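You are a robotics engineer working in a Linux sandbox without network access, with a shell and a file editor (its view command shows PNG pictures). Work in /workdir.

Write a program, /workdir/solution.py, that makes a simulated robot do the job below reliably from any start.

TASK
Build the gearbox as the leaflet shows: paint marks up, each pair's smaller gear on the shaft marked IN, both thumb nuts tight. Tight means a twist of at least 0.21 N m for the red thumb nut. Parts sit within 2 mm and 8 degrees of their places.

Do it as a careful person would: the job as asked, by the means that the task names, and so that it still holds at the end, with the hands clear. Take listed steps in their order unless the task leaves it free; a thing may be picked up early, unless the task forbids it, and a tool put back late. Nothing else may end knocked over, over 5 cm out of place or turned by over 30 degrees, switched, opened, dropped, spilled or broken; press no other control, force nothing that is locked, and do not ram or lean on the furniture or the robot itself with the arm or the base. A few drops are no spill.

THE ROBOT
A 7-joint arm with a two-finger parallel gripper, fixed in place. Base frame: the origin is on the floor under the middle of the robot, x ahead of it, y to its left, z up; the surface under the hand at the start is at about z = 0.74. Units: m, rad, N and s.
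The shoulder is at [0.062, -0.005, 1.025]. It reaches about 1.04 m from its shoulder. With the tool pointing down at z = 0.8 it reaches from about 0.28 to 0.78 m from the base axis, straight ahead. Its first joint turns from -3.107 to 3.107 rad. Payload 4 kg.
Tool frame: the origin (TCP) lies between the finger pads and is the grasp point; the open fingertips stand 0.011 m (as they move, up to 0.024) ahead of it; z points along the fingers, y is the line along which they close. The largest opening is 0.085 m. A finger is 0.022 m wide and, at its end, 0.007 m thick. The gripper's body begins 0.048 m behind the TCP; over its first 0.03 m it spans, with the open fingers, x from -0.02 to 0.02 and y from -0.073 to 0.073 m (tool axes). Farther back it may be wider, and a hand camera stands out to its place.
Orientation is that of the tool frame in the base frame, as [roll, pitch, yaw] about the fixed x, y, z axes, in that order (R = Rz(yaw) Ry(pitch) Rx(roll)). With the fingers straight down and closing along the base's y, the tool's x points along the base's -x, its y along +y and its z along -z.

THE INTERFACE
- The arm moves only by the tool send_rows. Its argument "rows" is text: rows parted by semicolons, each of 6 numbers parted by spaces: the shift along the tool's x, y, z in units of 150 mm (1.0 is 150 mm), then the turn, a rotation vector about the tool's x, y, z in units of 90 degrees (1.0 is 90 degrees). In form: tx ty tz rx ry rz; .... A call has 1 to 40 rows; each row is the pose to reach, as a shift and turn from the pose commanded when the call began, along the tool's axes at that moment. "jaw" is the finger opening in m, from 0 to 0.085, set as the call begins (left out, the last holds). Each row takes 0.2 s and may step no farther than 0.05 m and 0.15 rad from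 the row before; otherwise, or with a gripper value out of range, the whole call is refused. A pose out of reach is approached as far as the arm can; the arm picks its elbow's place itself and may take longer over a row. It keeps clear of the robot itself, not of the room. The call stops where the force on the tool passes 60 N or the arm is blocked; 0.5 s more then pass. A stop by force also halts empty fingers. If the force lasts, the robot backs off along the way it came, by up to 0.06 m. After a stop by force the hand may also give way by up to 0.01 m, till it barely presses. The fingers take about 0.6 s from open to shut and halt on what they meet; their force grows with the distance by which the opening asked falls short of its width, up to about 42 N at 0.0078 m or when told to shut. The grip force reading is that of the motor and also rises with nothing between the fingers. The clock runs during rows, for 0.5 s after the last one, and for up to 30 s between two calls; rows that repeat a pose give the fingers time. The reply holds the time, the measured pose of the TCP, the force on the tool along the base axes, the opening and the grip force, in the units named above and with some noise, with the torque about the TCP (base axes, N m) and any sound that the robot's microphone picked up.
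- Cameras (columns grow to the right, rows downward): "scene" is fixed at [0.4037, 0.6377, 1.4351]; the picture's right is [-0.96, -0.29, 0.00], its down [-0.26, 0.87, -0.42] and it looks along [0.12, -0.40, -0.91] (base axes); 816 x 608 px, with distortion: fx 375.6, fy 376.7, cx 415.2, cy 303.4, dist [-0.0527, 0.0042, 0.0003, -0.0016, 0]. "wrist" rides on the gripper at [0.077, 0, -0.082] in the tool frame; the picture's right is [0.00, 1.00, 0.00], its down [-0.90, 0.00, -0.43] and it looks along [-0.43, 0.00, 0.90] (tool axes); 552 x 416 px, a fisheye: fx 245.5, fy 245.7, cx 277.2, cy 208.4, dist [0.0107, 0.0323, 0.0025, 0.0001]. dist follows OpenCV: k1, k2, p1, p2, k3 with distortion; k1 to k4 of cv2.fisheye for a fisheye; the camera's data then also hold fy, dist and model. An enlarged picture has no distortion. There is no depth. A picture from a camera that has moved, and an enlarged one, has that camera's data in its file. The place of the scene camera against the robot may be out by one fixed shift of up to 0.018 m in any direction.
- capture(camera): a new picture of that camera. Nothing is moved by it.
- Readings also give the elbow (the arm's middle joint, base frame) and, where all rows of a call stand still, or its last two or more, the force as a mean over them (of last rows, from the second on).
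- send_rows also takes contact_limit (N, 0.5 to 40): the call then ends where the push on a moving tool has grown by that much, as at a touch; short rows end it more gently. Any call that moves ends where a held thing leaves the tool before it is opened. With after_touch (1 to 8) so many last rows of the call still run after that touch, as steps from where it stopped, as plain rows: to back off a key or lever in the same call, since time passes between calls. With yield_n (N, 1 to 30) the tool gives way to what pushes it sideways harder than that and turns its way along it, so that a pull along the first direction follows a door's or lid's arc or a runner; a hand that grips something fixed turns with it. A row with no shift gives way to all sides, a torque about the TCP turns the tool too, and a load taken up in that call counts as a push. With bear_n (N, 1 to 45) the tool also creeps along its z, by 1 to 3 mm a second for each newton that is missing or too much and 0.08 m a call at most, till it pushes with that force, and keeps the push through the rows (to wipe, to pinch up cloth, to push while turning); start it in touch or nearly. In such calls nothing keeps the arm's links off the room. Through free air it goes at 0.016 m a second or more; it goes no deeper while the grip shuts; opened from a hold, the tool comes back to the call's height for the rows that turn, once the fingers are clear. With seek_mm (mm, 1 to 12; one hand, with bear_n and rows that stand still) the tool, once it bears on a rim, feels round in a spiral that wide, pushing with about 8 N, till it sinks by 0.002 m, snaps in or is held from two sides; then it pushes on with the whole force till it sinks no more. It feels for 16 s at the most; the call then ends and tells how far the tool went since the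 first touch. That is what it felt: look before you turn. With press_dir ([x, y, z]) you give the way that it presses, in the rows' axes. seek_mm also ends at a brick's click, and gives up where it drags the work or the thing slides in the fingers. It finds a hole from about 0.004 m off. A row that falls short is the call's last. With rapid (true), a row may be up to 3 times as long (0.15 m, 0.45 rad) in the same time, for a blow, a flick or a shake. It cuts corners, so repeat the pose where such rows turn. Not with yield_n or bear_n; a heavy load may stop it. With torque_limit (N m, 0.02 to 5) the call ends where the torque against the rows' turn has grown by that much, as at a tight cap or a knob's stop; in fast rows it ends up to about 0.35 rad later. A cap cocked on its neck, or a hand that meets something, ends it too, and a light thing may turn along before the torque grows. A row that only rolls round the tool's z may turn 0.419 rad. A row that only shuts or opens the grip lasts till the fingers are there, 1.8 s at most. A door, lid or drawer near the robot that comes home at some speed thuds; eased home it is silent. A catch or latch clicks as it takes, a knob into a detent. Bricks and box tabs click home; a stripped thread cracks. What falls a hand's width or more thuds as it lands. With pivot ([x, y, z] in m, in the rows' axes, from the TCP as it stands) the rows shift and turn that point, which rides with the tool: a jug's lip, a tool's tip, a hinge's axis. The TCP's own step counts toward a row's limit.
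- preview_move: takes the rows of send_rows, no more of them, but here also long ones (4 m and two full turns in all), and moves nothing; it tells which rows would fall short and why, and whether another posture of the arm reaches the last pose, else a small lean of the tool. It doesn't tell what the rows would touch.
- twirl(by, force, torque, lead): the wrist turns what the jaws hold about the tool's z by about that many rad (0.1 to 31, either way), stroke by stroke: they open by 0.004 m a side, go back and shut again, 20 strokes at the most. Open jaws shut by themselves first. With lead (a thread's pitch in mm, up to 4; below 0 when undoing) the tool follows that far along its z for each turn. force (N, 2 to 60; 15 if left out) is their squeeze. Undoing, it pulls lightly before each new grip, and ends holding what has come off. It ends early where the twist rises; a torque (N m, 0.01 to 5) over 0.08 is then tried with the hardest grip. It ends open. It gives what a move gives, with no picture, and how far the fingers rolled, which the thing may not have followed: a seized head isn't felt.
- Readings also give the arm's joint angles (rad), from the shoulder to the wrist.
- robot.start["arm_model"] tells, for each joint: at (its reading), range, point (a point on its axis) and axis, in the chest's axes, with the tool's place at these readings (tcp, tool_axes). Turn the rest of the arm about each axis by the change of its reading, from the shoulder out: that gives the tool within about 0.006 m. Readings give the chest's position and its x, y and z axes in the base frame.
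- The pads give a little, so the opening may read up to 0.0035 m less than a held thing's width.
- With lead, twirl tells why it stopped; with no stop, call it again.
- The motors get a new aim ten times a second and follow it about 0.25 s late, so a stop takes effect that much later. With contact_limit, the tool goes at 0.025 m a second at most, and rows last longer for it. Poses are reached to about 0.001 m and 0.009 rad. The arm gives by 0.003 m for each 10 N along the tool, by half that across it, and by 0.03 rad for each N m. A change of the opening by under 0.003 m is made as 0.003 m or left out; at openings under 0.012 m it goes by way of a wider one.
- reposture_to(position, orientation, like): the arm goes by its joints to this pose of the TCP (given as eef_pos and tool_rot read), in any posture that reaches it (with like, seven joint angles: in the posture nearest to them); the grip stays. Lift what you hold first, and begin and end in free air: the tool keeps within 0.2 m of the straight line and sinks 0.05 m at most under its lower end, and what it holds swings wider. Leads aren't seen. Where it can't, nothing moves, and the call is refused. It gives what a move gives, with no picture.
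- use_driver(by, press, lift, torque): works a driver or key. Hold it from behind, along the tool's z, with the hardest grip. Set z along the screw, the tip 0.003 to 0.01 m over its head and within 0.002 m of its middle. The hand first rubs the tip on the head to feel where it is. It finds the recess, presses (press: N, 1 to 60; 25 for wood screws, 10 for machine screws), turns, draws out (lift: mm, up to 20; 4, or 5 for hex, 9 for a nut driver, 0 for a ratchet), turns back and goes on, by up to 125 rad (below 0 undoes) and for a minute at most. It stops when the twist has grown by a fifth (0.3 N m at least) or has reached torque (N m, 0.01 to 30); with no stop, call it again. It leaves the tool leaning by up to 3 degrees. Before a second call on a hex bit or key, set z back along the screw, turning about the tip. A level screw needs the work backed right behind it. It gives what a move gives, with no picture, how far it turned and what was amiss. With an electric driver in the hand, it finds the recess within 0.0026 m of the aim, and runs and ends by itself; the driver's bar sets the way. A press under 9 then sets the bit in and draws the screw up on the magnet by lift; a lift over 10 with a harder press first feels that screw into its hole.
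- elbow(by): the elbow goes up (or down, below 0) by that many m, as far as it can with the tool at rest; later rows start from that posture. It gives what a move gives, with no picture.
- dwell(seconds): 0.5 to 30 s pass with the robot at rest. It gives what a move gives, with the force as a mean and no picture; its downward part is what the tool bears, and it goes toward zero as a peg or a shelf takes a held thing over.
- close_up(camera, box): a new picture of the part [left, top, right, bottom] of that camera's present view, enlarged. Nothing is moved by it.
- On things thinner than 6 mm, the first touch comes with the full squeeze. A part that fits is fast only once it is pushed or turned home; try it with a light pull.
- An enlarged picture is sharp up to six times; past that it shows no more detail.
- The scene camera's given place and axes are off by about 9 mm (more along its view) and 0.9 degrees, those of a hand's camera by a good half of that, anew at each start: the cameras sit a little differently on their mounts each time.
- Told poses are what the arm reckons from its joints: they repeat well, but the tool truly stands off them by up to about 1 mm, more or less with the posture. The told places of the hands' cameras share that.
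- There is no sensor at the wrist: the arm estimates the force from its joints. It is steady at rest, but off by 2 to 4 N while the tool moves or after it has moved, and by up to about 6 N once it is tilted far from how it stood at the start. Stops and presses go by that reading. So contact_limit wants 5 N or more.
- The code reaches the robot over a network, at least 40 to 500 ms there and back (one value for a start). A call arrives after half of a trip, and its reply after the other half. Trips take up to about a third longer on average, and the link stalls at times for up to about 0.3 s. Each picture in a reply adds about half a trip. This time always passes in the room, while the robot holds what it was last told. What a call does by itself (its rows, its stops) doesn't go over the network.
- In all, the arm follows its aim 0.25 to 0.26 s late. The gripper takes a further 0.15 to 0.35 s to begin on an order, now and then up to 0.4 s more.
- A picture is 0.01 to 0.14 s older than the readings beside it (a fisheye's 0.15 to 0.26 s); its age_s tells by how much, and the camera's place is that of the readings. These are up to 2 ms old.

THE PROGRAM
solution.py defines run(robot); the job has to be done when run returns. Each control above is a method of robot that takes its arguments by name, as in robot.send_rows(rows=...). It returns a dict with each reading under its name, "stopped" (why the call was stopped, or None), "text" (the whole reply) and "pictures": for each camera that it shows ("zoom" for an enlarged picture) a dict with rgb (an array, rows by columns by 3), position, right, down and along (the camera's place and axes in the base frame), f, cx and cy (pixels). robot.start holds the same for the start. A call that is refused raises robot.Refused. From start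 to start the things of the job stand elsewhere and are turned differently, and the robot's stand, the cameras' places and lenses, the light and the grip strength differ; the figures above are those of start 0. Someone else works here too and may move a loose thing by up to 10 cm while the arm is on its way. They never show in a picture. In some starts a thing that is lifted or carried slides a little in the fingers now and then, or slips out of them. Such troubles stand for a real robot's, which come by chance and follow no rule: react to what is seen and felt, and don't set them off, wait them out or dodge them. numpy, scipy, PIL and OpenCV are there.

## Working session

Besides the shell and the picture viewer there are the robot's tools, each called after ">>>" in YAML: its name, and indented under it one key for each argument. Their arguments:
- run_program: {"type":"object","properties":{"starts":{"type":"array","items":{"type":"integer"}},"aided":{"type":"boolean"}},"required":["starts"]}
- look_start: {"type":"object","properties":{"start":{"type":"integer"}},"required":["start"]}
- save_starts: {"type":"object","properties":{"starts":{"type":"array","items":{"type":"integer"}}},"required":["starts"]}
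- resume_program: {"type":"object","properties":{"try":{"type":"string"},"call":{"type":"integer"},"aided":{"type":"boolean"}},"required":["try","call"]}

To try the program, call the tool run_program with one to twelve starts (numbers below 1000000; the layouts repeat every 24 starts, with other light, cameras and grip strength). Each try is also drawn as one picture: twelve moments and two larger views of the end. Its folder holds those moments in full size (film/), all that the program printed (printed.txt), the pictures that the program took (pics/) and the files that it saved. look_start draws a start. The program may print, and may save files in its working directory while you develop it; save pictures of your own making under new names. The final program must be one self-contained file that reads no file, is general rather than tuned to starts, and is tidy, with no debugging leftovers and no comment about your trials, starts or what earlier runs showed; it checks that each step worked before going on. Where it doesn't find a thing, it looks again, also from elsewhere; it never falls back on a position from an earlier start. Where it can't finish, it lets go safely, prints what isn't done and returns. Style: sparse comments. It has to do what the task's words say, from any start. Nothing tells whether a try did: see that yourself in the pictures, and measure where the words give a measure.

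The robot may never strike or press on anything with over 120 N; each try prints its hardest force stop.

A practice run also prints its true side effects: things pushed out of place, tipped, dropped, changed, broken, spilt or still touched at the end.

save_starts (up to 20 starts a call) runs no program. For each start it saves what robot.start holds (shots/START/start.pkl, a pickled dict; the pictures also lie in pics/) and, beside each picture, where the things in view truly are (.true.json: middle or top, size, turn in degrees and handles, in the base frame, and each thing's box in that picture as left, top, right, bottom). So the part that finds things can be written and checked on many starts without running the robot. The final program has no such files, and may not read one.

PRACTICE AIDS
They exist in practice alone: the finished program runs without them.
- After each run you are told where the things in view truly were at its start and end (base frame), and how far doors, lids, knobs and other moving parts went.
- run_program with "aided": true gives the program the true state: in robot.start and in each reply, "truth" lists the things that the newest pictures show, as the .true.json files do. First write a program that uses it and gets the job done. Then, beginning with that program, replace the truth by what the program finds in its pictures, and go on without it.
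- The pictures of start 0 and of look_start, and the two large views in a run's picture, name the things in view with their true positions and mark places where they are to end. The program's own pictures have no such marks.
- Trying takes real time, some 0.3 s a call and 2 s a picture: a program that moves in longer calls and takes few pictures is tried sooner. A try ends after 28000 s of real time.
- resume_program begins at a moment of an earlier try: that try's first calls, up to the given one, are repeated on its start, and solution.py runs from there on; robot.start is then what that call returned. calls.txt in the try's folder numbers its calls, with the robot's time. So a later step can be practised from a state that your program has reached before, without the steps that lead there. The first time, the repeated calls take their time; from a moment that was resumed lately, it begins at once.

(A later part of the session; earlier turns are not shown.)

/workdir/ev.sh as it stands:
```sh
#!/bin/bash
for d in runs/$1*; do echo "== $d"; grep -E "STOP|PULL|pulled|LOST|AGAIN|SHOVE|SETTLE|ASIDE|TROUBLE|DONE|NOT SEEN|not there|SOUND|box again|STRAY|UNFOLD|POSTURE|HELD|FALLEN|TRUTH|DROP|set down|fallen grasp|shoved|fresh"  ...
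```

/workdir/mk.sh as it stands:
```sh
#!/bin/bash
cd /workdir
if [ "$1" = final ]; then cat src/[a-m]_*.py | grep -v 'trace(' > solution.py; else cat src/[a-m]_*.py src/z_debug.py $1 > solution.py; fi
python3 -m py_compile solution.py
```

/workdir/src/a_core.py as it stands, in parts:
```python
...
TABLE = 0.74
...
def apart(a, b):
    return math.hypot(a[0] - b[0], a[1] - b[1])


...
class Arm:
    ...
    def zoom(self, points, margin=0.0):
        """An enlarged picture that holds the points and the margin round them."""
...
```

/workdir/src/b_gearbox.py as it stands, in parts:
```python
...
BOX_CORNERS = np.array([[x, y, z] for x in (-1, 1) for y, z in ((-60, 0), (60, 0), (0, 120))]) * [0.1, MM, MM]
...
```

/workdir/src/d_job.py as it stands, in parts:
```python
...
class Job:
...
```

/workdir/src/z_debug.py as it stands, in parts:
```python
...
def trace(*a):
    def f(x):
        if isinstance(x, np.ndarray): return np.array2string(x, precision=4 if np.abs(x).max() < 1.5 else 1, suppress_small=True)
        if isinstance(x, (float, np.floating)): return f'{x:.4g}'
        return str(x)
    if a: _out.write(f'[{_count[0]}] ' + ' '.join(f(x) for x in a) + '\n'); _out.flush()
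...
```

>>> run_program:
  starts: [50,49,38,46,52,53]

```text
start 50: the program ran to its end; ended at 1115 s after 376 calls; force stops 0; side effects: none; picture: runs/037_start50/film.png
truly, at the start (base frame, m): gearbox end plate middle [0.483, 0.301, 0.806], turned -47.0 degrees; bronze bush middle [0.532, 0.068, 0.748], turned -45.0 degrees; bronze bush middle [0.579, 0.114, 0.748], turned -45.0 degrees; small red marked gear middle [0.096, 0.379, 0.746], turned 57.0 degrees; large red marked gear middle [0.321, 0.66, 0.746], turned 22.0 degrees; small yellow marked gear middle [0.204, 0.367, 0.75], turned 24.0 degrees; large yellow marked gear middle [0.304, 0.403, 0.75], turned -45.0 degrees; small green marked gear middle [0.254, 0.34, 0.75], turned -45.0 degrees; large green marked gear middle [0.177, 0.53, 0.75], turned -45.0 degrees; small blue marked gear middle [0.109, 0.45, 0.75], turned -14.0 degrees; large blue marked gear middle [0.27, 0.567, 0.75], turned -92.0 degrees; white marked gear middle [0.044, 0.521, 0.746], turned 124.0 degrees; white marked gear middle [0.36, 0.485, 0.75], turned 163.0 degrees; black spacer middle [0.575, 0.025, 0.75], turned -45.0 degrees; black spacer middle [0.711, -0.021, 0.75], turned 169.0 degrees; bearing plate middle [0.749, 0.169, 0.755], turned -44.0 degrees
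truly, at the end (base frame, m): gearbox end plate middle [0.482, 0.3, 0.806], turned -47.0 degrees; large red marked gear middle [0.496, 0.286, 0.779], turned 48.0 degrees; large yellow marked gear middle [0.496, 0.286, 0.791], turned -42.0 degrees; large green marked gear middle [0.496, 0.286, 0.803], turned -35.0 degrees; bearing plate middle [0.482, 0.3, 0.852], turned -47.0 degrees; small ball bearing middle [0.496, 0.286, 0.857], turned -58.0 degrees; small ball bearing middle [0.469, 0.315, 0.857], turned -122.0 degrees; red thumb nut middle [0.427, 0.36, 0.865], turned -81.0 degrees; red thumb nut middle [0.538, 0.241, 0.865], turned 84.0 degrees; gearbox leaflet middle [0.66, 0.484, 0.873], turned -47.0 degrees; blue gearbox tray middle [0.652, 0.06, 0.747], turned -45.0 degrees

start 49: the program ran to its end; ended at 1113 s after 374 calls; force stops 0; side effects: none; picture: runs/037_start49/film.png
truly, at the start (base frame, m): gearbox end plate middle [0.568, 0.261, 0.806], turned -45.0 degrees; bronze bush middle [0.633, 0.032, 0.748], turned -45.0 degrees; bronze bush middle [0.67, 0.055, 0.748], turned -112.0 degrees; small red marked gear middle [0.29, 0.337, 0.75], turned 131.0 degrees; large red marked gear middle [0.341, 0.553, 0.75], turned -45.0 degrees; small yellow marked gear middle [0.261, 0.426, 0.75], turned 10.0 degrees; large yellow marked gear middle [0.41, 0.368, 0.75], turned -45.0 degrees; small green marked gear middle [0.361, 0.304, 0.75], turned -45.0 degrees; large green marked gear middle [0.163, 0.39, 0.746], turned -98.0 degrees; small blue marked gear middle [0.217, 0.326, 0.746], turned -25.0 degrees; large blue marked gear middle [0.404, 0.489, 0.75], turned -45.0 degrees; white marked gear middle [0.225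, 0.603, 0.746], turned -147.0 degrees; white marked gear middle [0.498, 0.424, 0.75], turned 148.0 degrees; black spacer middle [0.675, -0.01, 0.75], turned -45.0 degrees; black spacer middle [0.769, -0.033, 0.75], turned -44.0 degrees; bearing plate middle [0.855, 0.129, 0.758], turned 44.0 degrees
truly, at the end (base frame, m): gearbox end plate middle [0.568, 0.261, 0.806], turned -45.0 degrees; large red marked gear middle [0.582, 0.247, 0.779], turned 5.0 degrees; large yellow marked gear middle [0.583, 0.247, 0.791], turned -74.0 degrees; large green marked gear middle [0.583, 0.247, 0.803], turned 168.0 degrees; large blue marked gear middle [0.582, 0.247, 0.815], turned -49.0 degrees; bearing plate middle [0.568, 0.261, 0.852], turned 135.0 degrees; small ball bearing middle [0.554, 0.275, 0.857], turned -57.0 degrees; small ball bearing middle [0.582, 0.247, 0.857], turned 3.0 degrees; red thumb nut middle [0.51, 0.319, 0.865], turned -77.0 degrees; red thumb nut middle [0.627, 0.203, 0.865], turned 68.0 degrees; gearbox leaflet middle [0.749, 0.445, 0.873], turned -44.0 degrees; blue gearbox tray middle [0.753, 0.025, 0.747], turned -45.0 degrees

start 38: the program ran to its end; ended at 1287 s after 451 calls; force stops 0; side effects: none; picture: runs/037_start38/film.png
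truly, at the start (base frame, m): gearbox end plate middle [0.578, 0.264, 0.806], turned -41.0 degrees; bronze bush middle [0.633, 0.032, 0.748], turned -45.0 degrees; small red marked gear middle [0.201, 0.341, 0.746], turned -119.0 degrees; large red marked gear middle [0.451, 0.598, 0.746], turned 92.0 degrees; small yellow marked gear middle [0.36, 0.421, 0.75], turned -107.0 degrees; large yellow marked gear middle [0.41, 0.368, 0.75], turned -45.0 degrees; small green marked gear middle [0.361, 0.304, 0.75], turned -45.0 degrees; large green marked gear middle [0.284, 0.461, 0.75], turned 48.0 degrees; small blue marked gear middle [0.265, 0.282, 0.746], turned 172.0 degrees; large blue marked gear middle [0.404, 0.489, 0.75], turned -45.0 degrees; white marked gear middle [0.189, 0.526, 0.746], turned -38.0 degrees; white marked gear middle [0.444, 0.43, 0.75], turned -24.0 degrees; black spacer middle [0.675, -0.01, 0.75], turned -45.0 degrees; black spacer middle [0.671, 0.049, 0.75], turned 28.0 degrees; bearing plate middle [0.855, 0.108, 0.76], turned -100.0 degrees; small ball bearing middle [0.718, -0.053, 0.75], turned -45.0 degrees
truly, at the end (base frame, m): gearbox end plate middle [0.577, 0.264, 0.806], turned -41.0 degrees; large red marked gear middle [0.592, 0.25, 0.779], turned -5.0 degrees; large yellow marked gear middle [0.593, 0.25, 0.791], turned -61.0 degrees; large green marked gear middle [0.592, 0.251, 0.803], turned 60.0 degrees; bearing plate middle [0.577, 0.263, 0.852], turned 139.0 degrees; small ball bearing middle [0.592, 0.251, 0.857], turned -58.0 degrees; small ball bearing middle [0.562, 0.277, 0.857], turned 100.0 degrees; red thumb nut middle [0.516, 0.317, 0.865], turned -77.0 degrees; red thumb nut middle [0.639, 0.21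, 0.865], turned -37.0 degrees; gearbox leaflet middle [0.739, 0.467, 0.873], turned -48.0 degrees; blue gearbox tray middle [0.753, 0.025, 0.747], turned -45.0 degrees

start 46: the program ran to its end; ended at 1222 s after 407 calls; force stops 0; side effects: none; picture: runs/037_start46/film.png
truly, at the start (base frame, m): gearbox end plate middle [0.647, 0.236, 0.806], turned -49.0 degrees; bronze bush middle [0.668, -0.003, 0.748], turned -45.0 degrees; bronze bush middle [0.752, 0.063, 0.748], turned 162.0 degrees; small red marked gear middle [0.3, 0.368, 0.75], turned 31.0 degrees; large red marked gear middle [0.406, 0.491, 0.75], turned 35.0 degrees; small yellow marked gear middle [0.245, 0.296, 0.746], turned 105.0 degrees; large yellow marked gear middle [0.445, 0.333, 0.75], turned -45.0 degrees; small green marked gear middle [0.396, 0.269, 0.75], turned -45.0 degrees; large green marked gear middle [0.318, 0.441, 0.75], turned -110.0 degrees; small blue marked gear middle [0.305, 0.247, 0.746], turned -67.0 degrees; large blue marked gear middle [0.51, 0.541, 0.746], turned 154.0 degrees; white marked gear middle [0.382, 0.396, 0.75], turned -45.0 degrees; white marked gear middle [0.503, 0.391, 0.75], turned -45.0 degrees; black spacer middle [0.711, -0.046, 0.75], turned -45.0 degrees; black spacer middle [0.833, -0.082, 0.75], turned 99.0 degrees; bearing plate middle [0.861, 0.065, 0.759], turned -82.0 degrees
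truly, at the end (base frame, m): gearbox end plate middle [0.647, 0.236, 0.806], turned -49.0 degrees; small red marked gear middle [0.634, 0.251, 0.779], turned 22.0 degrees; large red marked gear middle [0.66, 0.22, 0.779], turned 8.0 degrees; small yellow marked gear middle [0.634, 0.251, 0.791], turned 96.0 degrees; large yellow marked gear middle [0.66, 0.221, 0.791], turned -21.0 degrees; small green marked gear middle [0.634, 0.251, 0.803], turned -69.0 degrees; large green marked gear middle [0.66, 0.22, 0.803], turned -112.0 degrees; small blue marked gear middle [0.634, 0.251, 0.815], turned -172.0 degrees; large blue marked gear middle [0.66, 0.221, 0.815], turned 122.0 degrees; white marked gear middle [0.66, 0.221, 0.827], turned -63.0 degrees; white marked gear middle [0.634, 0.251, 0.827], turned -45.0 degrees; bearing plate middle [0.647, 0.236, 0.852], turned -48.0 degrees; small ball bearing middle [0.634, 0.251, 0.857], turned -63.0 degrees; small ball bearing middle [0.66, 0.221, 0.857], turned -44.0 degrees; red thumb nut middle [0.593, 0.297, 0.865], turned -78.0 degrees; red thumb nut middle [0.701, 0.174, 0.865], turned 37.0 degrees

start 52: the program ran to its end; ended at 1343 s after 513 calls; force stops 0; side effects: none; picture: runs/037_start52/film.png
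truly, at the start (base frame, m): gearbox end plate middle [0.613, 0.303, 0.806], turned -47.0 degrees; bronze bush middle [0.668, 0.067, 0.748], turned -45.0 degrees; bronze bush middle [0.787, 0.014, 0.748], turned -154.0 degrees; small red marked gear middle [0.347, 0.37, 0.75], turned -151.0 degrees; large red marked gear middle [0.502, 0.611, 0.746], turned -84.0 degrees; small yellow marked gear middle [0.206, 0.409, 0.746], turned -123.0 degrees; large yellow marked gear middle [0.445, 0.403, 0.75], turned -45.0 degrees; small green marked gear middle [0.396, 0.34, 0.75], turned -45.0 degrees; large green marked gear middle [0.318, 0.53, 0.75], turned -45.0 degrees; small blue marked gear middle [0.286, 0.419, 0.75], turned -90.0 degrees; large blue marked gear middle [0.418, 0.55, 0.75], turned 87.0 degrees; white marked gear middle [0.274, 0.336, 0.746], turned -71.0 degrees; white marked gear middle [0.517, 0.438, 0.75], turned -134.0 degrees; black spacer middle [0.711, 0.025, 0.75], turned -45.0 degrees; black spacer middle [0.783, 0.086, 0.75], turned 89.0 degrees; bearing plate middle [0.841, 0.113, 0.758], turned -45.0 degrees
truly, at the end (base frame, m): gearbox end plate middle [0.613, 0.303, 0.806], turned -47.0 degrees; small red marked gear middle [0.599, 0.318, 0.779], turned 102.0 degrees; large red marked gear middle [0.627, 0.288, 0.779], turned -25.0 degrees; small yellow marked gear middle [0.599, 0.317, 0.791], turned -75.0 degrees; large yellow marked gear middle [0.626, 0.289, 0.791], turned -49.0 degrees; small green marked gear middle [0.599, 0.318, 0.803], turned -16.0 degrees; large green marked gear middle [0.626, 0.289, 0.803], turned -32.0 degrees; small blue marked gear middle [0.599, 0.318, 0.815], turned 171.0 degrees; large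 blue marked gear middle [0.626, 0.289, 0.815], turned 96.0 degrees; white marked gear middle [0.626, 0.289, 0.827], turned -121.0 degrees; white marked gear middle [0.599, 0.318, 0.827], turned -125.0 degrees; bearing plate middle [0.613, 0.303, 0.852], turned -47.0 degrees; small ball bearing middle [0.626, 0.289, 0.857], turned -59.0 degrees; small ball bearing middle [0.6, 0.318, 0.857], turned 163.0 degrees; red thumb nut middle [0.669, 0.243, 0.865], turned -77.0 degrees; red thumb nut middle [0.557, 0.363, 0.865], turned -50.0 degrees

start 53: the program ran to its end; ended at 1057 s after 376 calls; force stops 0; side effects: none; picture: runs/037_start53/film.png
truly, at the start (base frame, m): gearbox end plate middle [0.597, 0.352, 0.806], turned -52.0 degrees; bronze bush middle [0.633, 0.103, 0.748], turned -45.0 degrees; bronze bush middle [0.679, 0.149, 0.748], turned -45.0 degrees; small red marked gear middle [0.262, 0.446, 0.75], turned -10.0 degrees; large red marked gear middle [0.341, 0.624, 0.75], turned -45.0 degrees; small yellow marked gear middle [0.148, 0.461, 0.746], turned 148.0 degrees; large yellow marked gear middle [0.41, 0.439, 0.75], turned -45.0 degrees; small green marked gear middle [0.36, 0.375, 0.75], turned -45.0 degrees; large green marked gear middle [0.246, 0.557, 0.75], turned 84.0 degrees; small blue marked gear middle [0.249, 0.375, 0.746], turned 53.0 degrees; large blue marked gear middle [0.463, 0.631, 0.746], turned 75.0 degrees; white marked gear middle [0.346, 0.502, 0.75], turned -45.0 degrees; white marked gear middle [0.468, 0.497, 0.75], turned -45.0 degrees; black spacer middle [0.675, 0.06, 0.75], turned -45.0 degrees; black spacer middle [0.91, -0.035, 0.746], turned -110.0 degrees; bearing plate middle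 [0.806, 0.149, 0.758], turned -45.0 degrees
truly, at the end (base frame, m): gearbox end plate middle [0.597, 0.352, 0.806], turned -52.0 degrees; small red marked gear middle [0.584, 0.367, 0.779], turned -127.0 degrees; large red marked gear middle [0.609, 0.336, 0.779], turned -8.0 degrees; small yellow marked gear middle [0.585, 0.367, 0.791], turned 151.0 degrees; large yellow marked gear middle [0.609, 0.336, 0.791], turned -33.0 degrees; small green marked gear middle [0.585, 0.367, 0.803], turned -31.0 degrees; large green marked gear middle [0.609, 0.336, 0.803], turned 94.0 degrees; small blue marked gear middle [0.585, 0.367, 0.815], turned -62.0 degrees; large blue marked gear middle [0.609, 0.336, 0.815], turned 115.0 degrees; white marked gear middle [0.585, 0.367, 0.827], turned -26.0 degrees; white marked gear middle [0.609, 0.336, 0.827], turned -34.0 degrees; bearing plate middle [0.597, 0.351, 0.852], turned -52.0 degrees; small ball bearing middle [0.609, 0.336, 0.857], turned -52.0 degrees; small ball bearing middle [0.585, 0.367, 0.857], turned -96.0 degrees; red thumb nut middle [0.648, 0.287, 0.865], turned -84.0 degrees; red thumb nut middle [0.546, 0.416, 0.865], turned -32.0 degrees
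```

```bash
cd /workdir; cp solution.py tmp/sol_037.py; ./ev.sh 037 | grep -vE "fresh [0-9\[]|POSTURE|held thing left" | cut -c1-140; grep -h "twirl [12]" runs/03[67]*/out.txt | awk '{printf "%s:%s ", $3,$4} END {print ""}'
```

```text
== runs/037_start38
[93] PULL plate [-0.1017  0.3194 -0.6406] 0.45
[94]  pulled [-64.1  11.3  -0. ] [ 0.5 -0.5  0.7]
[106] PLATE ASIDE [ -10. -170.    0.] [ 0.3617 -0.0401  1.0665] 0.0441
[147] UNFOLD [1.175, 0.976, 1.004, 1.47, -0.494, 0.888, -0.941]
[450] DONE
== runs/037_start46
[92] AGAIN large red gear
[96] not there large red gear [0.4062 0.4913 0.754 ]
[267] PLATE ASIDE [ -10. -170.    0.] [0.5 0.7 3.5] 0.0452
[406] DONE
== runs/037_start49
[373] DONE
== runs/037_start50
[346]  HELD [-0.2687  0.2851  0.145 ] [0. 0. 0.] 0.7396
[375] DONE
== runs/037_start52
[81] SOUND heard: thud
[82] LOST small red gear [0.6002 0.3173 0.9024] [-20.    0.2 149.7] 0.0173
[97] FALLEN small red gear [0.5138 0.2619 0.758 ] 0.6904 [ 0.5118  0.26    0.7469 -0.0104  0.0048 -0.9999] [ -37.8 -103.5   -5.8]
[97]  fallen grasp 0.2341 -45 1 0.0378
[103]  set down -0.5488 [-0.071   0.0959 -0.6945] 0.0276 [-0.229, 1.038, -0.586, 1.51, -0.038, 0.855, -1.246] stopped in row 10: the force o
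[107] UNFOLD [-0.569, 0.145, -1.077, 1.813, 0.173, 1.066, -0.175]
[116] FALLEN small red gear [0.5185 0.2179 0.758 ] 0.5489 [ 0.5197  0.2171  0.7558 -0.4427  0.8964  0.0225] [  -0.9 -126.9    3. ]
[116]  fallen grasp 0.2469 -85 0 0.0378
[122]  set down -1.546 [ 0.   0.2 -2.2] 0.0283 [-0.012, 1.005, -0.094, 1.468, -0.649, 1.075, -0.745] None
[132] FALLEN small red gear [0.518  0.2074 0.758 ] 0.6276 [ 0.5207  0.2088  0.7464  0.0375 -0.06    0.9975] [   5.9 -131.8   -6.3]
[192] AGAIN small green gear
[196] not there small green gear [0.3964 0.3388 0.754 ]
[224] UNFOLD [0.119, 1.171, -1.037, 0.969, 0.929, 1.403, 1.401]
[254] LOST large blue gear [0.4319 0.4247 0.7928] [-213.   -50.7   40.1] 0.0368
[263] FALLEN large blue gear [0.4284 0.4823 0.758 ] 0.5724 [ 0.4296  0.4843  0.7497 -0.0051 -0.0025  1.    ] [-258.3  -12.    -3.1]
[328] LOST black spacer [0.6522 0.1319 0.8389] [151.6 -87.2  86.2] 0.0087
[337] FALLEN black spacer [0.6755 0.1122 0.758 ] 0.798 [0.6752 0.1118 0.7534 0.9925 0.1195 0.0246] [182.  -83.9   0.6]
[337]  fallen grasp 3.463 -10 0 0.024
[348] FALLEN black spacer [0.676  0.1127 0.758 ] 0.8041 [0.6753 0.112  0.7532 0.993  0.1153 0.0238] [181.9 -83.7   0.5]
[348] SHOVE black spacer [0.6753 0.112  0.7532 0.993  0.1153 0.0238] [0.022 0.    0.   ] 0
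[351]  shoved [24.3  0.7 -1.7] [0.  1.5 3.8] None
[360] FALLEN black spacer [0.689  0.1112 0.758 ] 0.865 [ 0.6899  0.1125  0.7505  0.0108 -0.0482 -0.9988] [191.4 -72.5  -2.2]
[439]  HELD [0.8391 0.2083 1.4386] [0. 0. 0.] 0.8438
[512] DONE
== runs/037_start53
[375] DONE
1:9.669 2:0.384 1:9.39 2:0.035 1:8.604 2:0.192 1:9.739 2:0.209 1:9.844 2:0.384 1:9.564 2:0.035 1:9.948 2:0.035 1:9.844 2:0.384 1:8.604 2:0.192 1:8.604 2:0.192 1:9.39 2:0.035 1:9.146 2:0.017 1:9.564 2:0.035 1:9.111 2:0.017 1:9.582 2:0.035 1:8.604 2:0.384 1:9.669 2:0.367 1:9.163 2:0.035 1:9.948 2:0.977 1:9.442 2:0.035 
```

View /workdir/runs/037_start52/film.png

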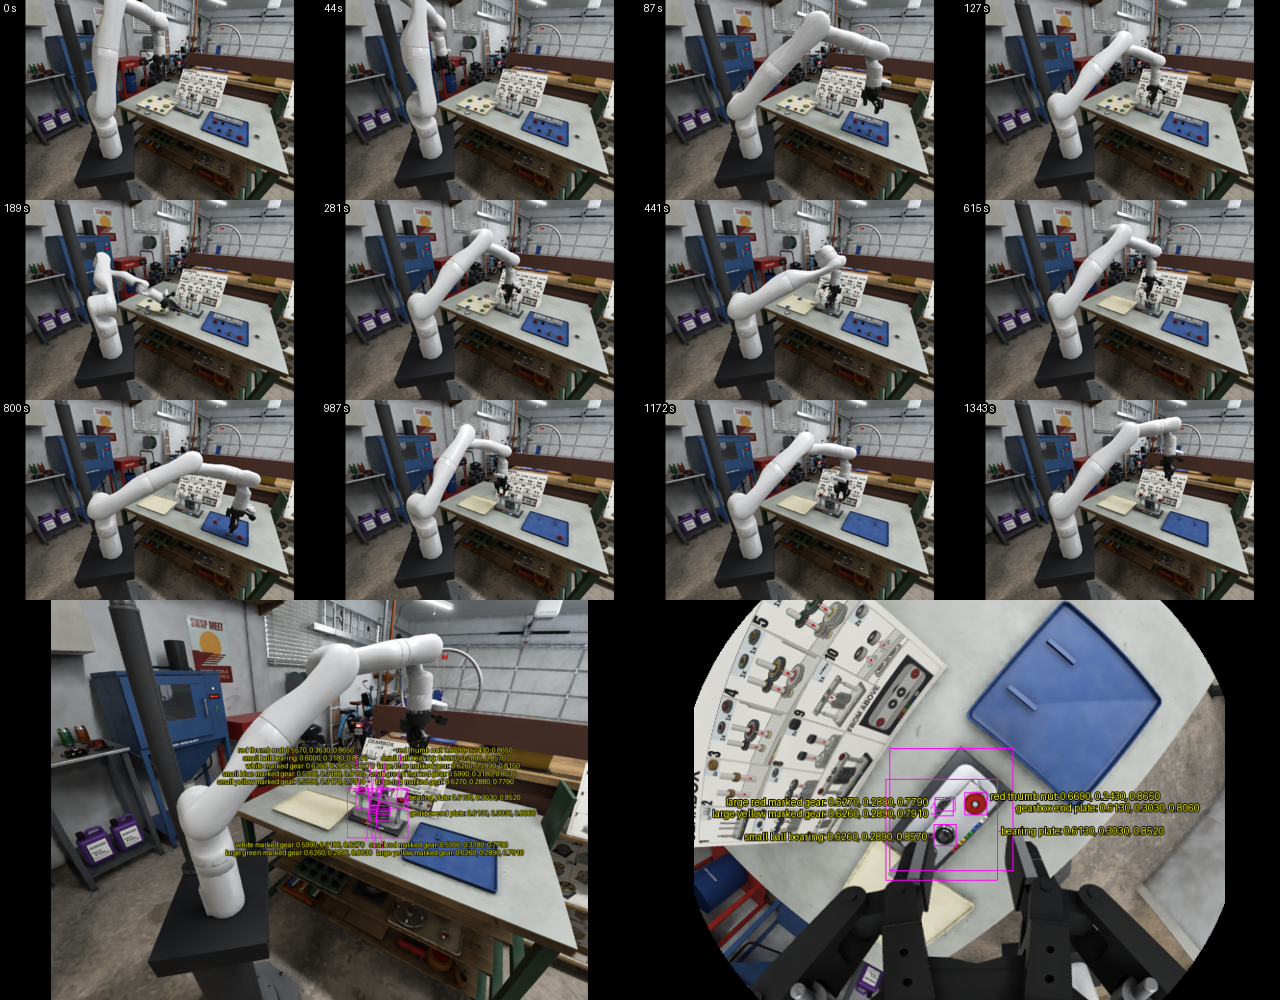

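>>> run_program:
  starts: [54,55,56,57,58,59,60,61]

```text
start 54: the program ran to its end; ended at 1204 s after 419 calls; force stops 0; side effects: none; picture: runs/038_start54/film.png
truly, at the start (base frame, m): gearbox end plate middle [0.527, 0.342, 0.806], turned -59.0 degrees; bronze bush middle [0.562, 0.103, 0.748], turned -45.0 degrees; bronze bush middle [0.771, 0.047, 0.748], turned 37.0 degrees; small red marked gear middle [0.156, 0.384, 0.746], turned 135.0 degrees; large red marked gear middle [0.378, 0.637, 0.746], turned -53.0 degrees; small yellow marked gear middle [0.091, 0.46, 0.746], turned -138.0 degrees; large yellow marked gear middle [0.339, 0.438, 0.75], turned -45.0 degrees; small green marked gear middle [0.29, 0.375, 0.75], turned -45.0 degrees; large green marked gear middle [0.143, 0.523, 0.75], turned -77.0 degrees; small blue marked gear middle [0.225, 0.419, 0.75], turned -50.0 degrees; large blue marked gear middle [0.284, 0.589, 0.75], turned 87.0 degrees; white marked gear middle [0.276, 0.502, 0.75], turned -45.0 degrees; white marked gear middle [0.397, 0.496, 0.75], turned -45.0 degrees; black spacer middle [0.605, 0.06, 0.75], turned -45.0 degrees; black spacer middle [0.884, -0.006, 0.746], turned -94.0 degrees; bearing plate middle [0.752, 0.214, 0.76], turned -136.0 degrees
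truly, at the end (base frame, m): gearbox end plate middle [0.49, 0.398, 0.806], turned -73.0 degrees; large red marked gear middle [0.496, 0.38, 0.779], turned -14.0 degrees; large yellow marked gear middle [0.496, 0.38, 0.791], turned -41.0 degrees; large green marked gear middle [0.495, 0.38, 0.803], turned -77.0 degrees; large blue marked gear middle [0.496, 0.379, 0.815], turned 93.0 degrees; bearing plate middle [0.49, 0.399, 0.852], turned -73.0 degrees; small ball bearing middle [0.484, 0.417, 0.857], turned -72.0 degrees; small ball bearing middle [0.496, 0.379, 0.857], turned 127.0 degrees; red thumb nut middle [0.514, 0.32, 0.865], turned -98.0 degrees; red thumb nut middle [0.465, 0.476, 0.865], turned -96.0 degrees; gearbox leaflet middle [0.686, 0.502, 0.873], turned -45.0 degrees; blue gearbox tray middle [0.683, 0.096, 0.747], turned -45.0 degrees

start 55: the program ran to its end; ended at 1134 s after 406 calls; force stops 0; side effects: none; picture: runs/038_start55/film.png
truly, at the start (base frame, m): gearbox end plate middle [0.469, 0.289, 0.806], turned -36.0 degrees; bronze bush middle [0.527, 0.067, 0.748], turned -45.0 degrees; bronze bush middle [0.622, 0.056, 0.748], turned 23.0 degrees; small red marked gear middle [0.134, 0.346, 0.746], turned -90.0 degrees; large red marked gear middle [0.342, 0.615, 0.746], turned -167.0 degrees; small yellow marked gear middle [0.082, 0.491, 0.75], turned -47.0 degrees; large yellow marked gear middle [0.304, 0.403, 0.75], turned -45.0 degrees; small green marked gear middle [0.255, 0.339, 0.75], turned -45.0 degrees; large green marked gear middle [0.133, 0.53, 0.75], turned -140.0 degrees; small blue marked gear middle [0.214, 0.38, 0.75], turned -69.0 degrees; large blue marked gear middle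 [0.298, 0.525, 0.75], turned -45.0 degrees; white marked gear middle [0.24, 0.467, 0.75], turned -45.0 degrees; white marked gear middle [0.362, 0.461, 0.75], turned -45.0 degrees; black spacer middle [0.569, 0.025, 0.75], turned -45.0 degrees; black spacer middle [0.706, -0.004, 0.75], turned -7.0 degrees; bearing plate middle [0.73, 0.151, 0.76], turned -145.0 degrees
truly, at the end (base frame, m): gearbox end plate middle [0.469, 0.289, 0.806], turned -36.0 degrees; small red marked gear middle [0.454, 0.301, 0.779], turned -178.0 degrees; large red marked gear middle [0.486, 0.278, 0.779], turned 168.0 degrees; small yellow marked gear middle [0.454, 0.301, 0.791], turned -43.0 degrees; large yellow marked gear middle [0.485, 0.277, 0.791], turned -41.0 degrees; small green marked gear middle [0.453, 0.301, 0.803], turned -47.0 degrees; large green marked gear middle [0.485, 0.277, 0.803], turned -134.0 degrees; small blue marked gear middle [0.453, 0.301, 0.815], turned -58.0 degrees; large blue marked gear middle [0.485, 0.278, 0.815], turned -39.0 degrees; white marked gear middle [0.485, 0.278, 0.827], turned -29.0 degrees; white marked gear middle [0.453, 0.301, 0.827], turned -32.0 degrees; bearing plate middle [0.47, 0.289, 0.852], turned -36.0 degrees; small ball bearing middle [0.453, 0.301, 0.857], turned -52.0 degrees; small ball bearing middle [0.486, 0.278, 0.857], turned 57.0 degrees; red thumb nut middle [0.403, 0.337, 0.865], turned -72.0 degrees; red thumb nut middle [0.536, 0.242, 0.865], turned -130.0 degrees

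start 56: the program ran to its end; ended at 1135 s after 396 calls; force stops 0; side effects: none; picture: runs/038_start56/film.png
truly, at the start (base frame, m): gearbox end plate middle [0.519, 0.325, 0.806], turned -51.0 degrees; bronze bush middle [0.562, 0.103, 0.748], turned -45.0 degrees; bronze bush middle [0.673, 0.139, 0.748], turned 61.0 degrees; small red marked gear middle [0.214, 0.331, 0.746], turned -158.0 degrees; large red marked gear middle [0.27, 0.624, 0.75], turned -45.0 degrees; small yellow marked gear middle [0.128, 0.609, 0.746], turned 24.0 degrees; large yellow marked gear middle [0.339, 0.439, 0.75], turned -45.0 degrees; small green marked gear middle [0.29, 0.375, 0.75], turned -45.0 degrees; large green marked gear middle [0.243, 0.424, 0.75], turned -35.0 degrees; small blue marked gear middle [0.162, 0.517, 0.75], turned -124.0 degrees; large blue marked gear middle [0.334, 0.56, 0.75], turned -45.0 degrees; white marked gear middle [0.066, 0.486, 0.746], turned -179.0 degrees; white marked gear middle [0.424, 0.502, 0.75], turned -30.0 degrees; black spacer middle [0.604, 0.06, 0.75], turned -45.0 degrees; black spacer middle [0.599, 0.121, 0.75], turned -88.0 degrees; bearing plate middle [0.773, 0.177, 0.76], turned 56.0 degrees
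truly, at the end (base frame, m): gearbox end plate middle [0.518, 0.325, 0.806], turned -51.0 degrees; small red marked gear middle [0.506, 0.341, 0.779], turned -167.0 degrees; large red marked gear middle [0.531, 0.31, 0.779], turned -5.0 degrees; small yellow marked gear middle [0.506, 0.341, 0.791], turned 19.0 degrees; large yellow marked gear middle [0.531, 0.31, 0.791], turned -44.0 degrees; small green marked gear middle [0.506, 0.341, 0.803], turned -18.0 degrees; large green marked gear middle [0.531, 0.31, 0.803], turned -26.0 degrees; small blue marked gear middle [0.506, 0.341, 0.815], turned -102.0 degrees; large blue marked gear middle [0.531, 0.31, 0.815], turned -45.0 degrees; white marked gear middle [0.531, 0.31, 0.827], turned 38.0 degrees; white marked gear middle [0.506, 0.341, 0.827], turned -130.0 degrees; bearing plate middle [0.518, 0.325, 0.852], turned 129.0 degrees; small ball bearing middle [0.506, 0.341, 0.857], turned -59.0 degrees; small ball bearing middle [0.531, 0.31, 0.857], turned 116.0 degrees; red thumb nut middle [0.57, 0.262, 0.865], turned -80.0 degrees; red thumb nut middle [0.467, 0.389, 0.865], turned 142.0 degrees

start 57: the program ran to its end; ended at 1506 s after 559 calls; force stops 0; side effects: none; picture: runs/038_start57/film.png
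truly, at the start (base frame, m): gearbox end plate middle [0.628, 0.245, 0.806], turned -47.0 degrees; bronze bush middle [0.668, -0.003, 0.748], turned -45.0 degrees; bronze bush middle [0.752, -0.012, 0.748], turned 69.0 degrees; small red marked gear middle [0.263, 0.288, 0.746], turned 35.0 degrees; large red marked gear middle [0.382, 0.501, 0.75], turned 112.0 degrees; small yellow marked gear middle [0.163, 0.431, 0.746], turned -146.0 degrees; large yellow marked gear middle [0.445, 0.333, 0.75], turned -45.0 degrees; small green marked gear middle [0.396, 0.269, 0.75], turned -45.0 degrees; large green marked gear middle [0.318, 0.46, 0.75], turned -45.0 degrees; small blue marked gear middle [0.21, 0.343, 0.746], turned -31.0 degrees; large blue marked gear middle [0.455, 0.592, 0.746], turned -134.0 degrees; white marked gear middle [0.316, 0.237, 0.746], turned 53.0 degrees; white marked gear middle [0.53, 0.379, 0.75], turned 88.0 degrees; black spacer middle [0.711, -0.046, 0.75], turned -45.0 degrees; black spacer middle [0.952, -0.129, 0.746], turned 161.0 degrees; bearing plate middle [0.841, 0.043, 0.758], turned -45.0 degrees
truly, at the end (base frame, m): gearbox end plate middle [0.628, 0.245, 0.806], turned -47.0 degrees; small red marked gear middle [0.614, 0.259, 0.779], turned -17.0 degrees; large red marked gear middle [0.641, 0.23, 0.779], turned 89.0 degrees; small yellow marked gear middle [0.614, 0.259, 0.791], turned -152.0 degrees; large yellow marked gear middle [0.641, 0.23, 0.791], turned -46.0 degrees; small green marked gear middle [0.615, 0.259, 0.803], turned -68.0 degrees; large green marked gear middle [0.642, 0.23, 0.803], turned -42.0 degrees; small blue marked gear middle [0.614, 0.259, 0.815], turned -135.0 degrees; large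 blue marked gear middle [0.641, 0.23, 0.815], turned -103.0 degrees; white marked gear middle [0.641, 0.23, 0.827], turned -23.0 degrees; white marked gear middle [0.615, 0.259, 0.827], turned 99.0 degrees; bearing plate middle [0.628, 0.245, 0.852], turned -48.0 degrees; small ball bearing middle [0.615, 0.259, 0.857], turned -54.0 degrees; small ball bearing middle [0.641, 0.23, 0.857], turned 177.0 degrees; red thumb nut middle [0.572, 0.305, 0.865], turned -78.0 degrees; red thumb nut middle [0.683, 0.184, 0.865], turned -97.0 degrees

start 58: the program ran to its end; ended at 1145 s after 376 calls; force stops 0; side effects: none; picture: runs/038_start58/film.png
truly, at the start (base frame, m): gearbox end plate middle [0.476, 0.358, 0.806], turned -38.0 degrees; bronze bush middle [0.527, 0.138, 0.748], turned -45.0 degrees; bronze bush middle [0.573, 0.184, 0.748], turned -45.0 degrees; small red marked gear middle [0.099, 0.44, 0.746], turned 37.0 degrees; large red marked gear middle [0.33, 0.715, 0.746], turned 61.0 degrees; small yellow marked gear middle [0.017, 0.562, 0.746], turned 47.0 degrees; large yellow marked gear middle [0.304, 0.474, 0.75], turned -45.0 degrees; small green marked gear middle [0.254, 0.41, 0.75], turned -45.0 degrees; large green marked gear middle [0.119, 0.583, 0.75], turned 156.0 degrees; small blue marked gear middle [0.18, 0.463, 0.75], turned 82.0 degrees; large blue marked gear middle [0.267, 0.612, 0.75], turned -82.0 degrees; white marked gear middle [0.046, 0.5, 0.746], turned -80.0 degrees; white marked gear middle [0.362, 0.532, 0.75], turned -45.0 degrees; black spacer middle [0.569, 0.096, 0.75], turned -45.0 degrees; black spacer middle [0.695, 0.063, 0.75], turned -175.0 degrees; bearing plate middle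 [0.7, 0.184, 0.758], turned -45.0 degrees
truly, at the end (base frame, m): gearbox end plate middle [0.476, 0.358, 0.806], turned -38.0 degrees; large red marked gear middle [0.492, 0.346, 0.779], turned 16.0 degrees; small yellow marked gear middle [0.461, 0.369, 0.791], turned 41.0 degrees; large yellow marked gear middle [0.492, 0.345, 0.791], turned -39.0 degrees; small green marked gear middle [0.46, 0.369, 0.803], turned -39.0 degrees; large green marked gear middle [0.492, 0.346, 0.803], turned 164.0 degrees; small blue marked gear middle [0.461, 0.369, 0.815], turned -27.0 degrees; large blue marked gear middle [0.492, 0.345, 0.815], turned -67.0 degrees; white marked gear middle [0.492, 0.346, 0.827], turned -143.0 degrees; white marked gear middle [0.46, 0.369, 0.827], turned -38.0 degrees; bearing plate middle [0.476, 0.358, 0.852], turned -38.0 degrees; small ball bearing middle [0.492, 0.346, 0.857], turned -53.0 degrees; small ball bearing middle [0.461, 0.37, 0.857], turned 139.0 degrees; red thumb nut middle [0.411, 0.408, 0.865], turned -73.0 degrees; red thumb nut middle [0.541, 0.308, 0.865], turned -129.0 degrees; gearbox leaflet middle [0.668, 0.531, 0.873], turned -47.0 degrees

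start 59: the program ran to its end; ended at 1236 s after 379 calls; force stops 0; side effects: none; picture: runs/038_start59/film.png
truly, at the start (base frame, m): gearbox end plate middle [0.551, 0.302, 0.806], turned -48.0 degrees; bronze bush middle [0.597, 0.067, 0.748], turned -45.0 degrees; bronze bush middle [0.672, 0.141, 0.748], turned 150.0 degrees; small red marked gear middle [0.2, 0.43, 0.75], turned -50.0 degrees; large red marked gear middle [0.432, 0.579, 0.746], turned -111.0 degrees; small yellow marked gear middle [0.244, 0.516, 0.75], turned -31.0 degrees; large yellow marked gear middle [0.373, 0.405, 0.75], turned -48.0 degrees; small green marked gear middle [0.32, 0.345, 0.75], turned -48.0 degrees; large green marked gear middle [0.113, 0.444, 0.746], turned 92.0 degrees; small blue marked gear middle [0.168, 0.512, 0.75], turned 106.0 degrees; large blue marked gear middle [0.374, 0.527, 0.75], turned -48.0 degrees; white marked gear middle [0.299, 0.463, 0.75], turned 45.0 degrees; white marked gear middle [0.434, 0.46, 0.75], turned -48.0 degrees; black spacer middle [0.64, 0.025, 0.75], turned -45.0 degrees; black spacer middle [0.779, 0.047, 0.75], turned 43.0 degrees; bearing plate middle [0.803, 0.183, 0.758], turned -127.0 degrees
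truly, at the end (base frame, m): gearbox end plate middle [0.551, 0.302, 0.806], turned -48.0 degrees; small red marked gear middle [0.537, 0.316, 0.779], turned -136.0 degrees; large red marked gear middle [0.564, 0.287, 0.779], turned 145.0 degrees; small yellow marked gear middle [0.537, 0.316, 0.791], turned -17.0 degrees; large yellow marked gear middle [0.564, 0.287, 0.791], turned -59.0 degrees; small green marked gear middle [0.537, 0.317, 0.803], turned -48.0 degrees; large green marked gear middle [0.564, 0.287, 0.803], turned -27.0 degrees; small blue marked gear middle [0.537, 0.317, 0.815], turned 105.0 degrees; large blue marked gear middle [0.564, 0.287, 0.815], turned -48.0 degrees; white marked gear middle [0.564, 0.287, 0.827], turned 42.0 degrees; white marked gear middle [0.537, 0.317, 0.827], turned -47.0 degrees; bearing plate middle [0.551, 0.302, 0.852], turned -48.0 degrees; small ball bearing middle [0.564, 0.287, 0.857], turned -63.0 degrees; small ball bearing middle [0.537, 0.317, 0.857], turned -18.0 degrees; red thumb nut middle [0.606, 0.241, 0.865], turned -80.0 degrees; red thumb nut middle [0.496, 0.362, 0.865], turned -32.0 degrees

start 60: the program ran to its end; ended at 1137 s after 405 calls; force stops 0; side effects: none; picture: runs/038_start60/film.png
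truly, at the start (base frame, m): gearbox end plate middle [0.652, 0.324, 0.806], turned -57.0 degrees; bronze bush middle [0.688, 0.085, 0.748], turned -45.0 degrees; bronze bush middle [0.734, 0.131, 0.748], turned -45.0 degrees; small red marked gear middle [0.217, 0.481, 0.746], turned -171.0 degrees; large red marked gear middle [0.411, 0.624, 0.75], turned -45.0 degrees; small yellow marked gear middle [0.273, 0.612, 0.746], turned 104.0 degrees; large yellow marked gear middle [0.481, 0.439, 0.75], turned -45.0 degrees; small green marked gear middle [0.431, 0.375, 0.75], turned -45.0 degrees; large green marked gear middle [0.332, 0.362, 0.746], turned -92.0 degrees; small blue marked gear middle [0.325, 0.506, 0.75], turned 140.0 degrees; large blue marked gear middle [0.475, 0.56, 0.75], turned -45.0 degrees; white marked gear middle [0.373, 0.552, 0.75], turned -127.0 degrees; white marked gear middle [0.519, 0.516, 0.75], turned -45.0 degrees; black spacer middle [0.731, 0.043, 0.75], turned -45.0 degrees; black spacer middle [0.764, 0.109, 0.75], turned 60.0 degrees; bearing plate middle [0.893, 0.153, 0.759], turned -136.0 degrees
truly, at the end (base frame, m): gearbox end plate middle [0.652, 0.324, 0.806], turned -57.0 degrees; small red marked gear middle [0.641, 0.341, 0.779], turned 75.0 degrees; large red marked gear middle [0.662, 0.307, 0.779], turned -5.0 degrees; small yellow marked gear middle [0.64, 0.341, 0.791], turned -71.0 degrees; large yellow marked gear middle [0.662, 0.307, 0.791], turned -52.0 degrees; small green marked gear middle [0.641, 0.341, 0.803], turned -27.0 degrees; large green marked gear middle [0.662, 0.308, 0.803], turned -28.0 degrees; small blue marked gear middle [0.641, 0.341, 0.815], turned 146.0 degrees; large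 blue marked gear middle [0.663, 0.307, 0.815], turned -23.0 degrees; white marked gear middle [0.64, 0.341, 0.827], turned -114.0 degrees; white marked gear middle [0.662, 0.308, 0.827], turned -23.0 degrees; bearing plate middle [0.651, 0.324, 0.852], turned 123.0 degrees; small ball bearing middle [0.641, 0.341, 0.857], turned -71.0 degrees; small ball bearing middle [0.662, 0.307, 0.857], turned 166.0 degrees; red thumb nut middle [0.696, 0.255, 0.865], turned -86.0 degrees; red thumb nut middle [0.607, 0.393, 0.865], turned -84.0 degrees

start 61: the program ran to its end; ended at 1069 s after 387 calls; force stops 0; side effects: none; picture: runs/038_start61/film.png
truly, at the start (base frame, m): gearbox end plate middle [0.546, 0.289, 0.806], turned -47.0 degrees; bronze bush middle [0.597, 0.067, 0.748], turned -45.0 degrees; bronze bush middle [0.678, 0.118, 0.748], turned 76.0 degrees; small red marked gear middle [0.136, 0.543, 0.746], turned 157.0 degrees; large red marked gear middle [0.381, 0.644, 0.746], turned -34.0 degrees; small yellow marked gear middle [0.158, 0.47, 0.75], turned 155.0 degrees; large yellow marked gear middle [0.375, 0.403, 0.75], turned -45.0 degrees; small green marked gear middle [0.325, 0.34, 0.75], turned -45.0 degrees; large green marked gear middle [0.234, 0.312, 0.746], turned 141.0 degrees; small blue marked gear middle [0.252, 0.413, 0.75], turned 159.0 degrees; large blue marked gear middle [0.31, 0.572, 0.75], turned -161.0 degrees; white marked gear middle [0.158, 0.38, 0.746], turned -67.0 degrees; white marked gear middle [0.433, 0.461, 0.75], turned -45.0 degrees; black spacer middle [0.64, 0.025, 0.75], turned -45.0 degrees; black spacer middle [0.781, -0.033, 0.75], turned -114.0 degrees; bearing plate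 middle [0.771, 0.113, 0.758], turned -45.0 degrees
truly, at the end (base frame, m): gearbox end plate middle [0.546, 0.289, 0.806], turned -48.0 degrees; small red marked gear middle [0.532, 0.304, 0.779], turned 161.0 degrees; large red marked gear middle [0.559, 0.274, 0.779], turned 15.0 degrees; small yellow marked gear middle [0.533, 0.303, 0.791], turned 68.0 degrees; large yellow marked gear middle [0.559, 0.274, 0.791], turned -43.0 degrees; small green marked gear middle [0.532, 0.304, 0.803], turned -48.0 degrees; large green marked gear middle [0.559, 0.274, 0.803], turned 72.0 degrees; small blue marked gear middle [0.532, 0.304, 0.815], turned 167.0 degrees; large blue marked gear middle [0.559, 0.274, 0.815], turned -145.0 degrees; white marked gear middle [0.559, 0.274, 0.827], turned -28.0 degrees; white marked gear middle [0.532, 0.304, 0.827], turned -43.0 degrees; bearing plate middle [0.546, 0.289, 0.852], turned -48.0 degrees; small ball bearing middle [0.533, 0.303, 0.857], turned -47.0 degrees; small ball bearing middle [0.559, 0.274, 0.857], turned 6.0 degrees; red thumb nut middle [0.49, 0.349, 0.865], turned -80.0 degrees; red thumb nut middle [0.601, 0.228, 0.865], turned -41.0 degrees
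```

```bash
cd /workdir; ./ev.sh 038 | grep -vE "fresh [0-9\[]|POSTURE|held thing left|UNFOLD" | cut -c1-140; grep -B6 -A12 -m1 "box again" runs/038_start54/out.txt | cut -c1-150
```

```text
== runs/038_start54
[307]  box again [-0.0964 -0.0039  0.    ] 0.000382 0.7042 0.7272
[319]  HELD [-0.2155  0.0469  0.3041] [0. 0. 0.] 0.7396
[330]  box again [-67.6  -2.1   0. ] -0.2456 0.7064 0.7682
[332]  HELD [-0.1725  0.0323  0.1735] [0. 0. 0.] 0.7188
[336]  HELD [-0.1032 -0.0031  0.1281] [0. 0. 0.] 0.7396
[375]  box again [-0.2486  0.046   0.    ] 0.0001068 0.708 0.6788
[389]  HELD [-0.0005  0.1993  0.6653] [0. 0. 0.] 0.8854
[418] DONE
== runs/038_start55
[77] AGAIN small red gear
[81] not there small red gear [0.1343 0.3462 0.754 ]
[359]  HELD [0.4133 0.0518 0.3253] [0. 0. 0.] 0.7396
[370]  box again [-0.3258  0.0597  0.    ] 0.001912 0.7186 0.7151
[372]  HELD [-0.0046 -0.0158  0.0468] [0. 0. 0.] 0.7188
[376]  HELD [-0.0063 -0.009   0.0111] [0. 0. 0.] 0.6771
[405] DONE
== runs/038_start56
[212] AGAIN white gear
[216] not there white gear [0.0662 0.4862 0.754 ]
[395] DONE
== runs/038_start57
[67] AGAIN bronze bush
[71] not there bronze bush [ 0.6678 -0.0025  0.751 ]
[186] LOST small blue gear [0.2861 0.3181 0.7931] [-284.7 -202.5   39.6] 0.0293
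[202] FALLEN small blue gear [0.2268 0.3323 0.758 ] 0.5897 [ 0.2258  0.3364  0.7473  0.0047 -0.0066  1.    ] [-339.  -234.6   -6.2]
[236] AGAIN white gear
[245] LOST white gear [0.6086 0.2684 0.9068] [-30.    1.5 153.3] 0.0333
[260] FALLEN white gear [0.5976 0.3213 0.758 ] 0.5021 [ 0.5975  0.3206  0.7861  0.8806  0.4716 -0.0455] [-76.   28.6  32.6]
[260] SHOVE white gear [ 0.5975  0.3206  0.7861  0.8806  0.4716 -0.0455] [0.0156 0.0156 0.    ] 0.9
[263]  shoved [ 15.7  15.2 -21.7] [ 0.1 -1.4 -1.1] None
[272] FALLEN white gear [0.5951 0.3213 0.758 ] 0.6149 [ 0.5997  0.3274  0.7709  0.0166  0.0048 -0.9999] [-79.6  34.8  17.5]
[272] SHOVE white gear [ 0.5997  0.3274  0.7709 -0.     -0.     -1.    ] [0.0156 0.0156 0.    ] 0.6
[275]  shoved [ 15.8  16.3 -13.3] [-0.1  1.4  0.6] None
[284] FALLEN white gear [0.6151 0.3408 0.758 ] 0.3839 [ 0.6133  0.3393  0.7629 -0.3537 -0.3632 -0.862 ] [-79.1  52.9   9.4]
[284] SHOVE white gear [ 0.6133  0.3393  0.7629 -0.3537 -0.3632 -0.862 ] [0.0156 0.0156 0.    ] 0.15
[287]  shoved [ 16.2  15.2 -17.2] [-4.1 -2.8  8.1] None
[298] FALLEN white gear [0.6386 0.3573 0.758 ] 0.6383 [ 0.6392  0.3593  0.7469 -0.0002 -0.022  -0.9998] [-76.3  85.5  -6.6]
[298]  fallen grasp 1.176 10 0.03 0.0522
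[304]  set down 0.03 [-0.0497  0.3261 -1.1767] 0.0425 [0.075, 0.838, -0.367, 1.66, 0.37, 0.71, 1.286] None
[314] FALLEN white gear [0.528  0.1565 0.758 ] 0.6746 [ 0.5318  0.1579  0.7474  0.0244 -0.0137 -0.9996] [  -0.6 -129.8   -6.1]
[314]  fallen grasp 0.2363 -45 1 0.0522
[320]  set down -0.5508 [-0.0801 -0.1866 -0.0767] 0.0428 [-0.319, 0.993, -0.517, 1.543, -0.131, 0.853, -1.175] stopped in row 10: the force 
[330] FALLEN white gear [0.533 0.162 0.758] 0.4607 [ 0.5309  0.1607  0.7629 -0.299   0.954  -0.0231] [  -3.3 -128.6    9.4]
[330]  fallen grasp 0.4092 -85 0 0.0522
[336]  set down -1.593 [ 0.7 -0.1 -2.3] 0.0428 [-0.398, 1.08, -0.579, 1.485, -0.183, 0.934, -1.087] None
[349] FALLEN white gear [0.529 0.153 0.758] 0.5652 [ 0.5322  0.1542  0.7472 -0.0145 -0.023   0.9996] [   2.4 -132.    -6.2]
[511] LOST thumb nut [ 0.8283 -0.0732  0.7976] [370.2 -67.7  44.1] 0.0185
[520] FALLEN thumb nut [ 0.8734 -0.1517  0.758 ] 0.8216 [ 0.8761 -0.1534  0.7482  0.028   0.0394  0.9988] [461.6 -86.7  -5.3]
[558] DONE
== runs/038_start58
[375] DONE
== runs/038_start59
[378] DONE
== runs/038_start60
[111] AGAIN small yellow gear
[115] not there small yellow gear [0.2734 0.6121 0.754 ]
[141]  box again [ 0.058  -0.0874  0.    ] 0.0007249 0.7227 0.8063
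[404] DONE
== runs/038_start61
[50] AGAIN bronze bush
[54] not there bronze bush [0.6783 0.1173 0.751 ]
[386] DONE
[288]  entered [-0.0223  0.1751  0.2721] [ 1.7 -0.3  0.4]
[289]  lowered [-0.3  0.3 -1.5] [ 0.1777  0.3751 -0.0279]  [ 0.  -1.1  1. ]
[292]  seat ball bearing [-0.3059 -0.2577 -1.    ] 0.9146 [26.6 25.1 25.2]
[294]  pressed -0.2383 [ 0.6 -1.3  1.8] 0.018 stopped in row 18: the force on the tool changed b
[297]  seat ball bearing [-0.3059 -0.2577 -1.    ] 0.8467 [23.9 22.2 22.5]
[299]  watch [ 0.2979 -0.5836  0.    ] -0.0009454 0.759
[307]  box again [-0.0964 -0.0039  0.    ] 0.000382 0.7042 0.7272
[309]  watch [ 0.063  -0.2872  0.    ] -0.00083 0.759
[311] grasp thumb nut [0.7364 0.0193 0.756 ] 0.1483 -45 0 0.037
[313]  fit [0.7363 0.0193 0.7585] [-0.0238 -0.0171  0.    ] 0.7812
[315]  down [-0.0524 -0.3353 -0.3556] None [-0.2 -0.3  0.3]
[316]  shut 0.0281 39.7 [ 0.  -0.4  0.1]
[316]  route [55, 55, 55, 55, 55, 76, 96, 96, 96, 96, 96, 133, 169, 169, 169, 162]
[317]  entered [0.1 0.7 5. ] [-1.2 -2.3  9.3]
[317]  lowered [-0.5  0.5 15. ] [ 0.1  0.7 14.5]  [-1.2 -2.3  9.3]
[319]  HELD [-0.2155  0.0469  0.3041] [0. 0. 0.] 0.7396
[320]  entered [0.2 0.5 6.4] [ 1.  -0.2 -1. ]
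[321]  lowered [-0.3  0.5 15. ] [ 0.3  0.5 14.5] stopped in row 3: the force on the tool changed by [1.4 0.  0.4]
[330]  box again [-67.6  -2.1   0. ] -0.2456 0.7064 0.7682
```

```bash
cd /workdir && cat > src/t_x.py <<'E'


_lg = Job.let_go
def let_go(self, width):
    if apart(self.arm.pose.p, self.box.p) < 0.1 and self.arm.pose.p[2] > TABLE + 0.08:
        self.arm.zoom(self.box(BOX_CORNERS))
        trace('CHECK', width, self.box.p, self.box.yaw)
    _lg(self, width)
Job.let_go = let_go
E
./mk.sh src/t_x.py
```

```text
(no output)
```

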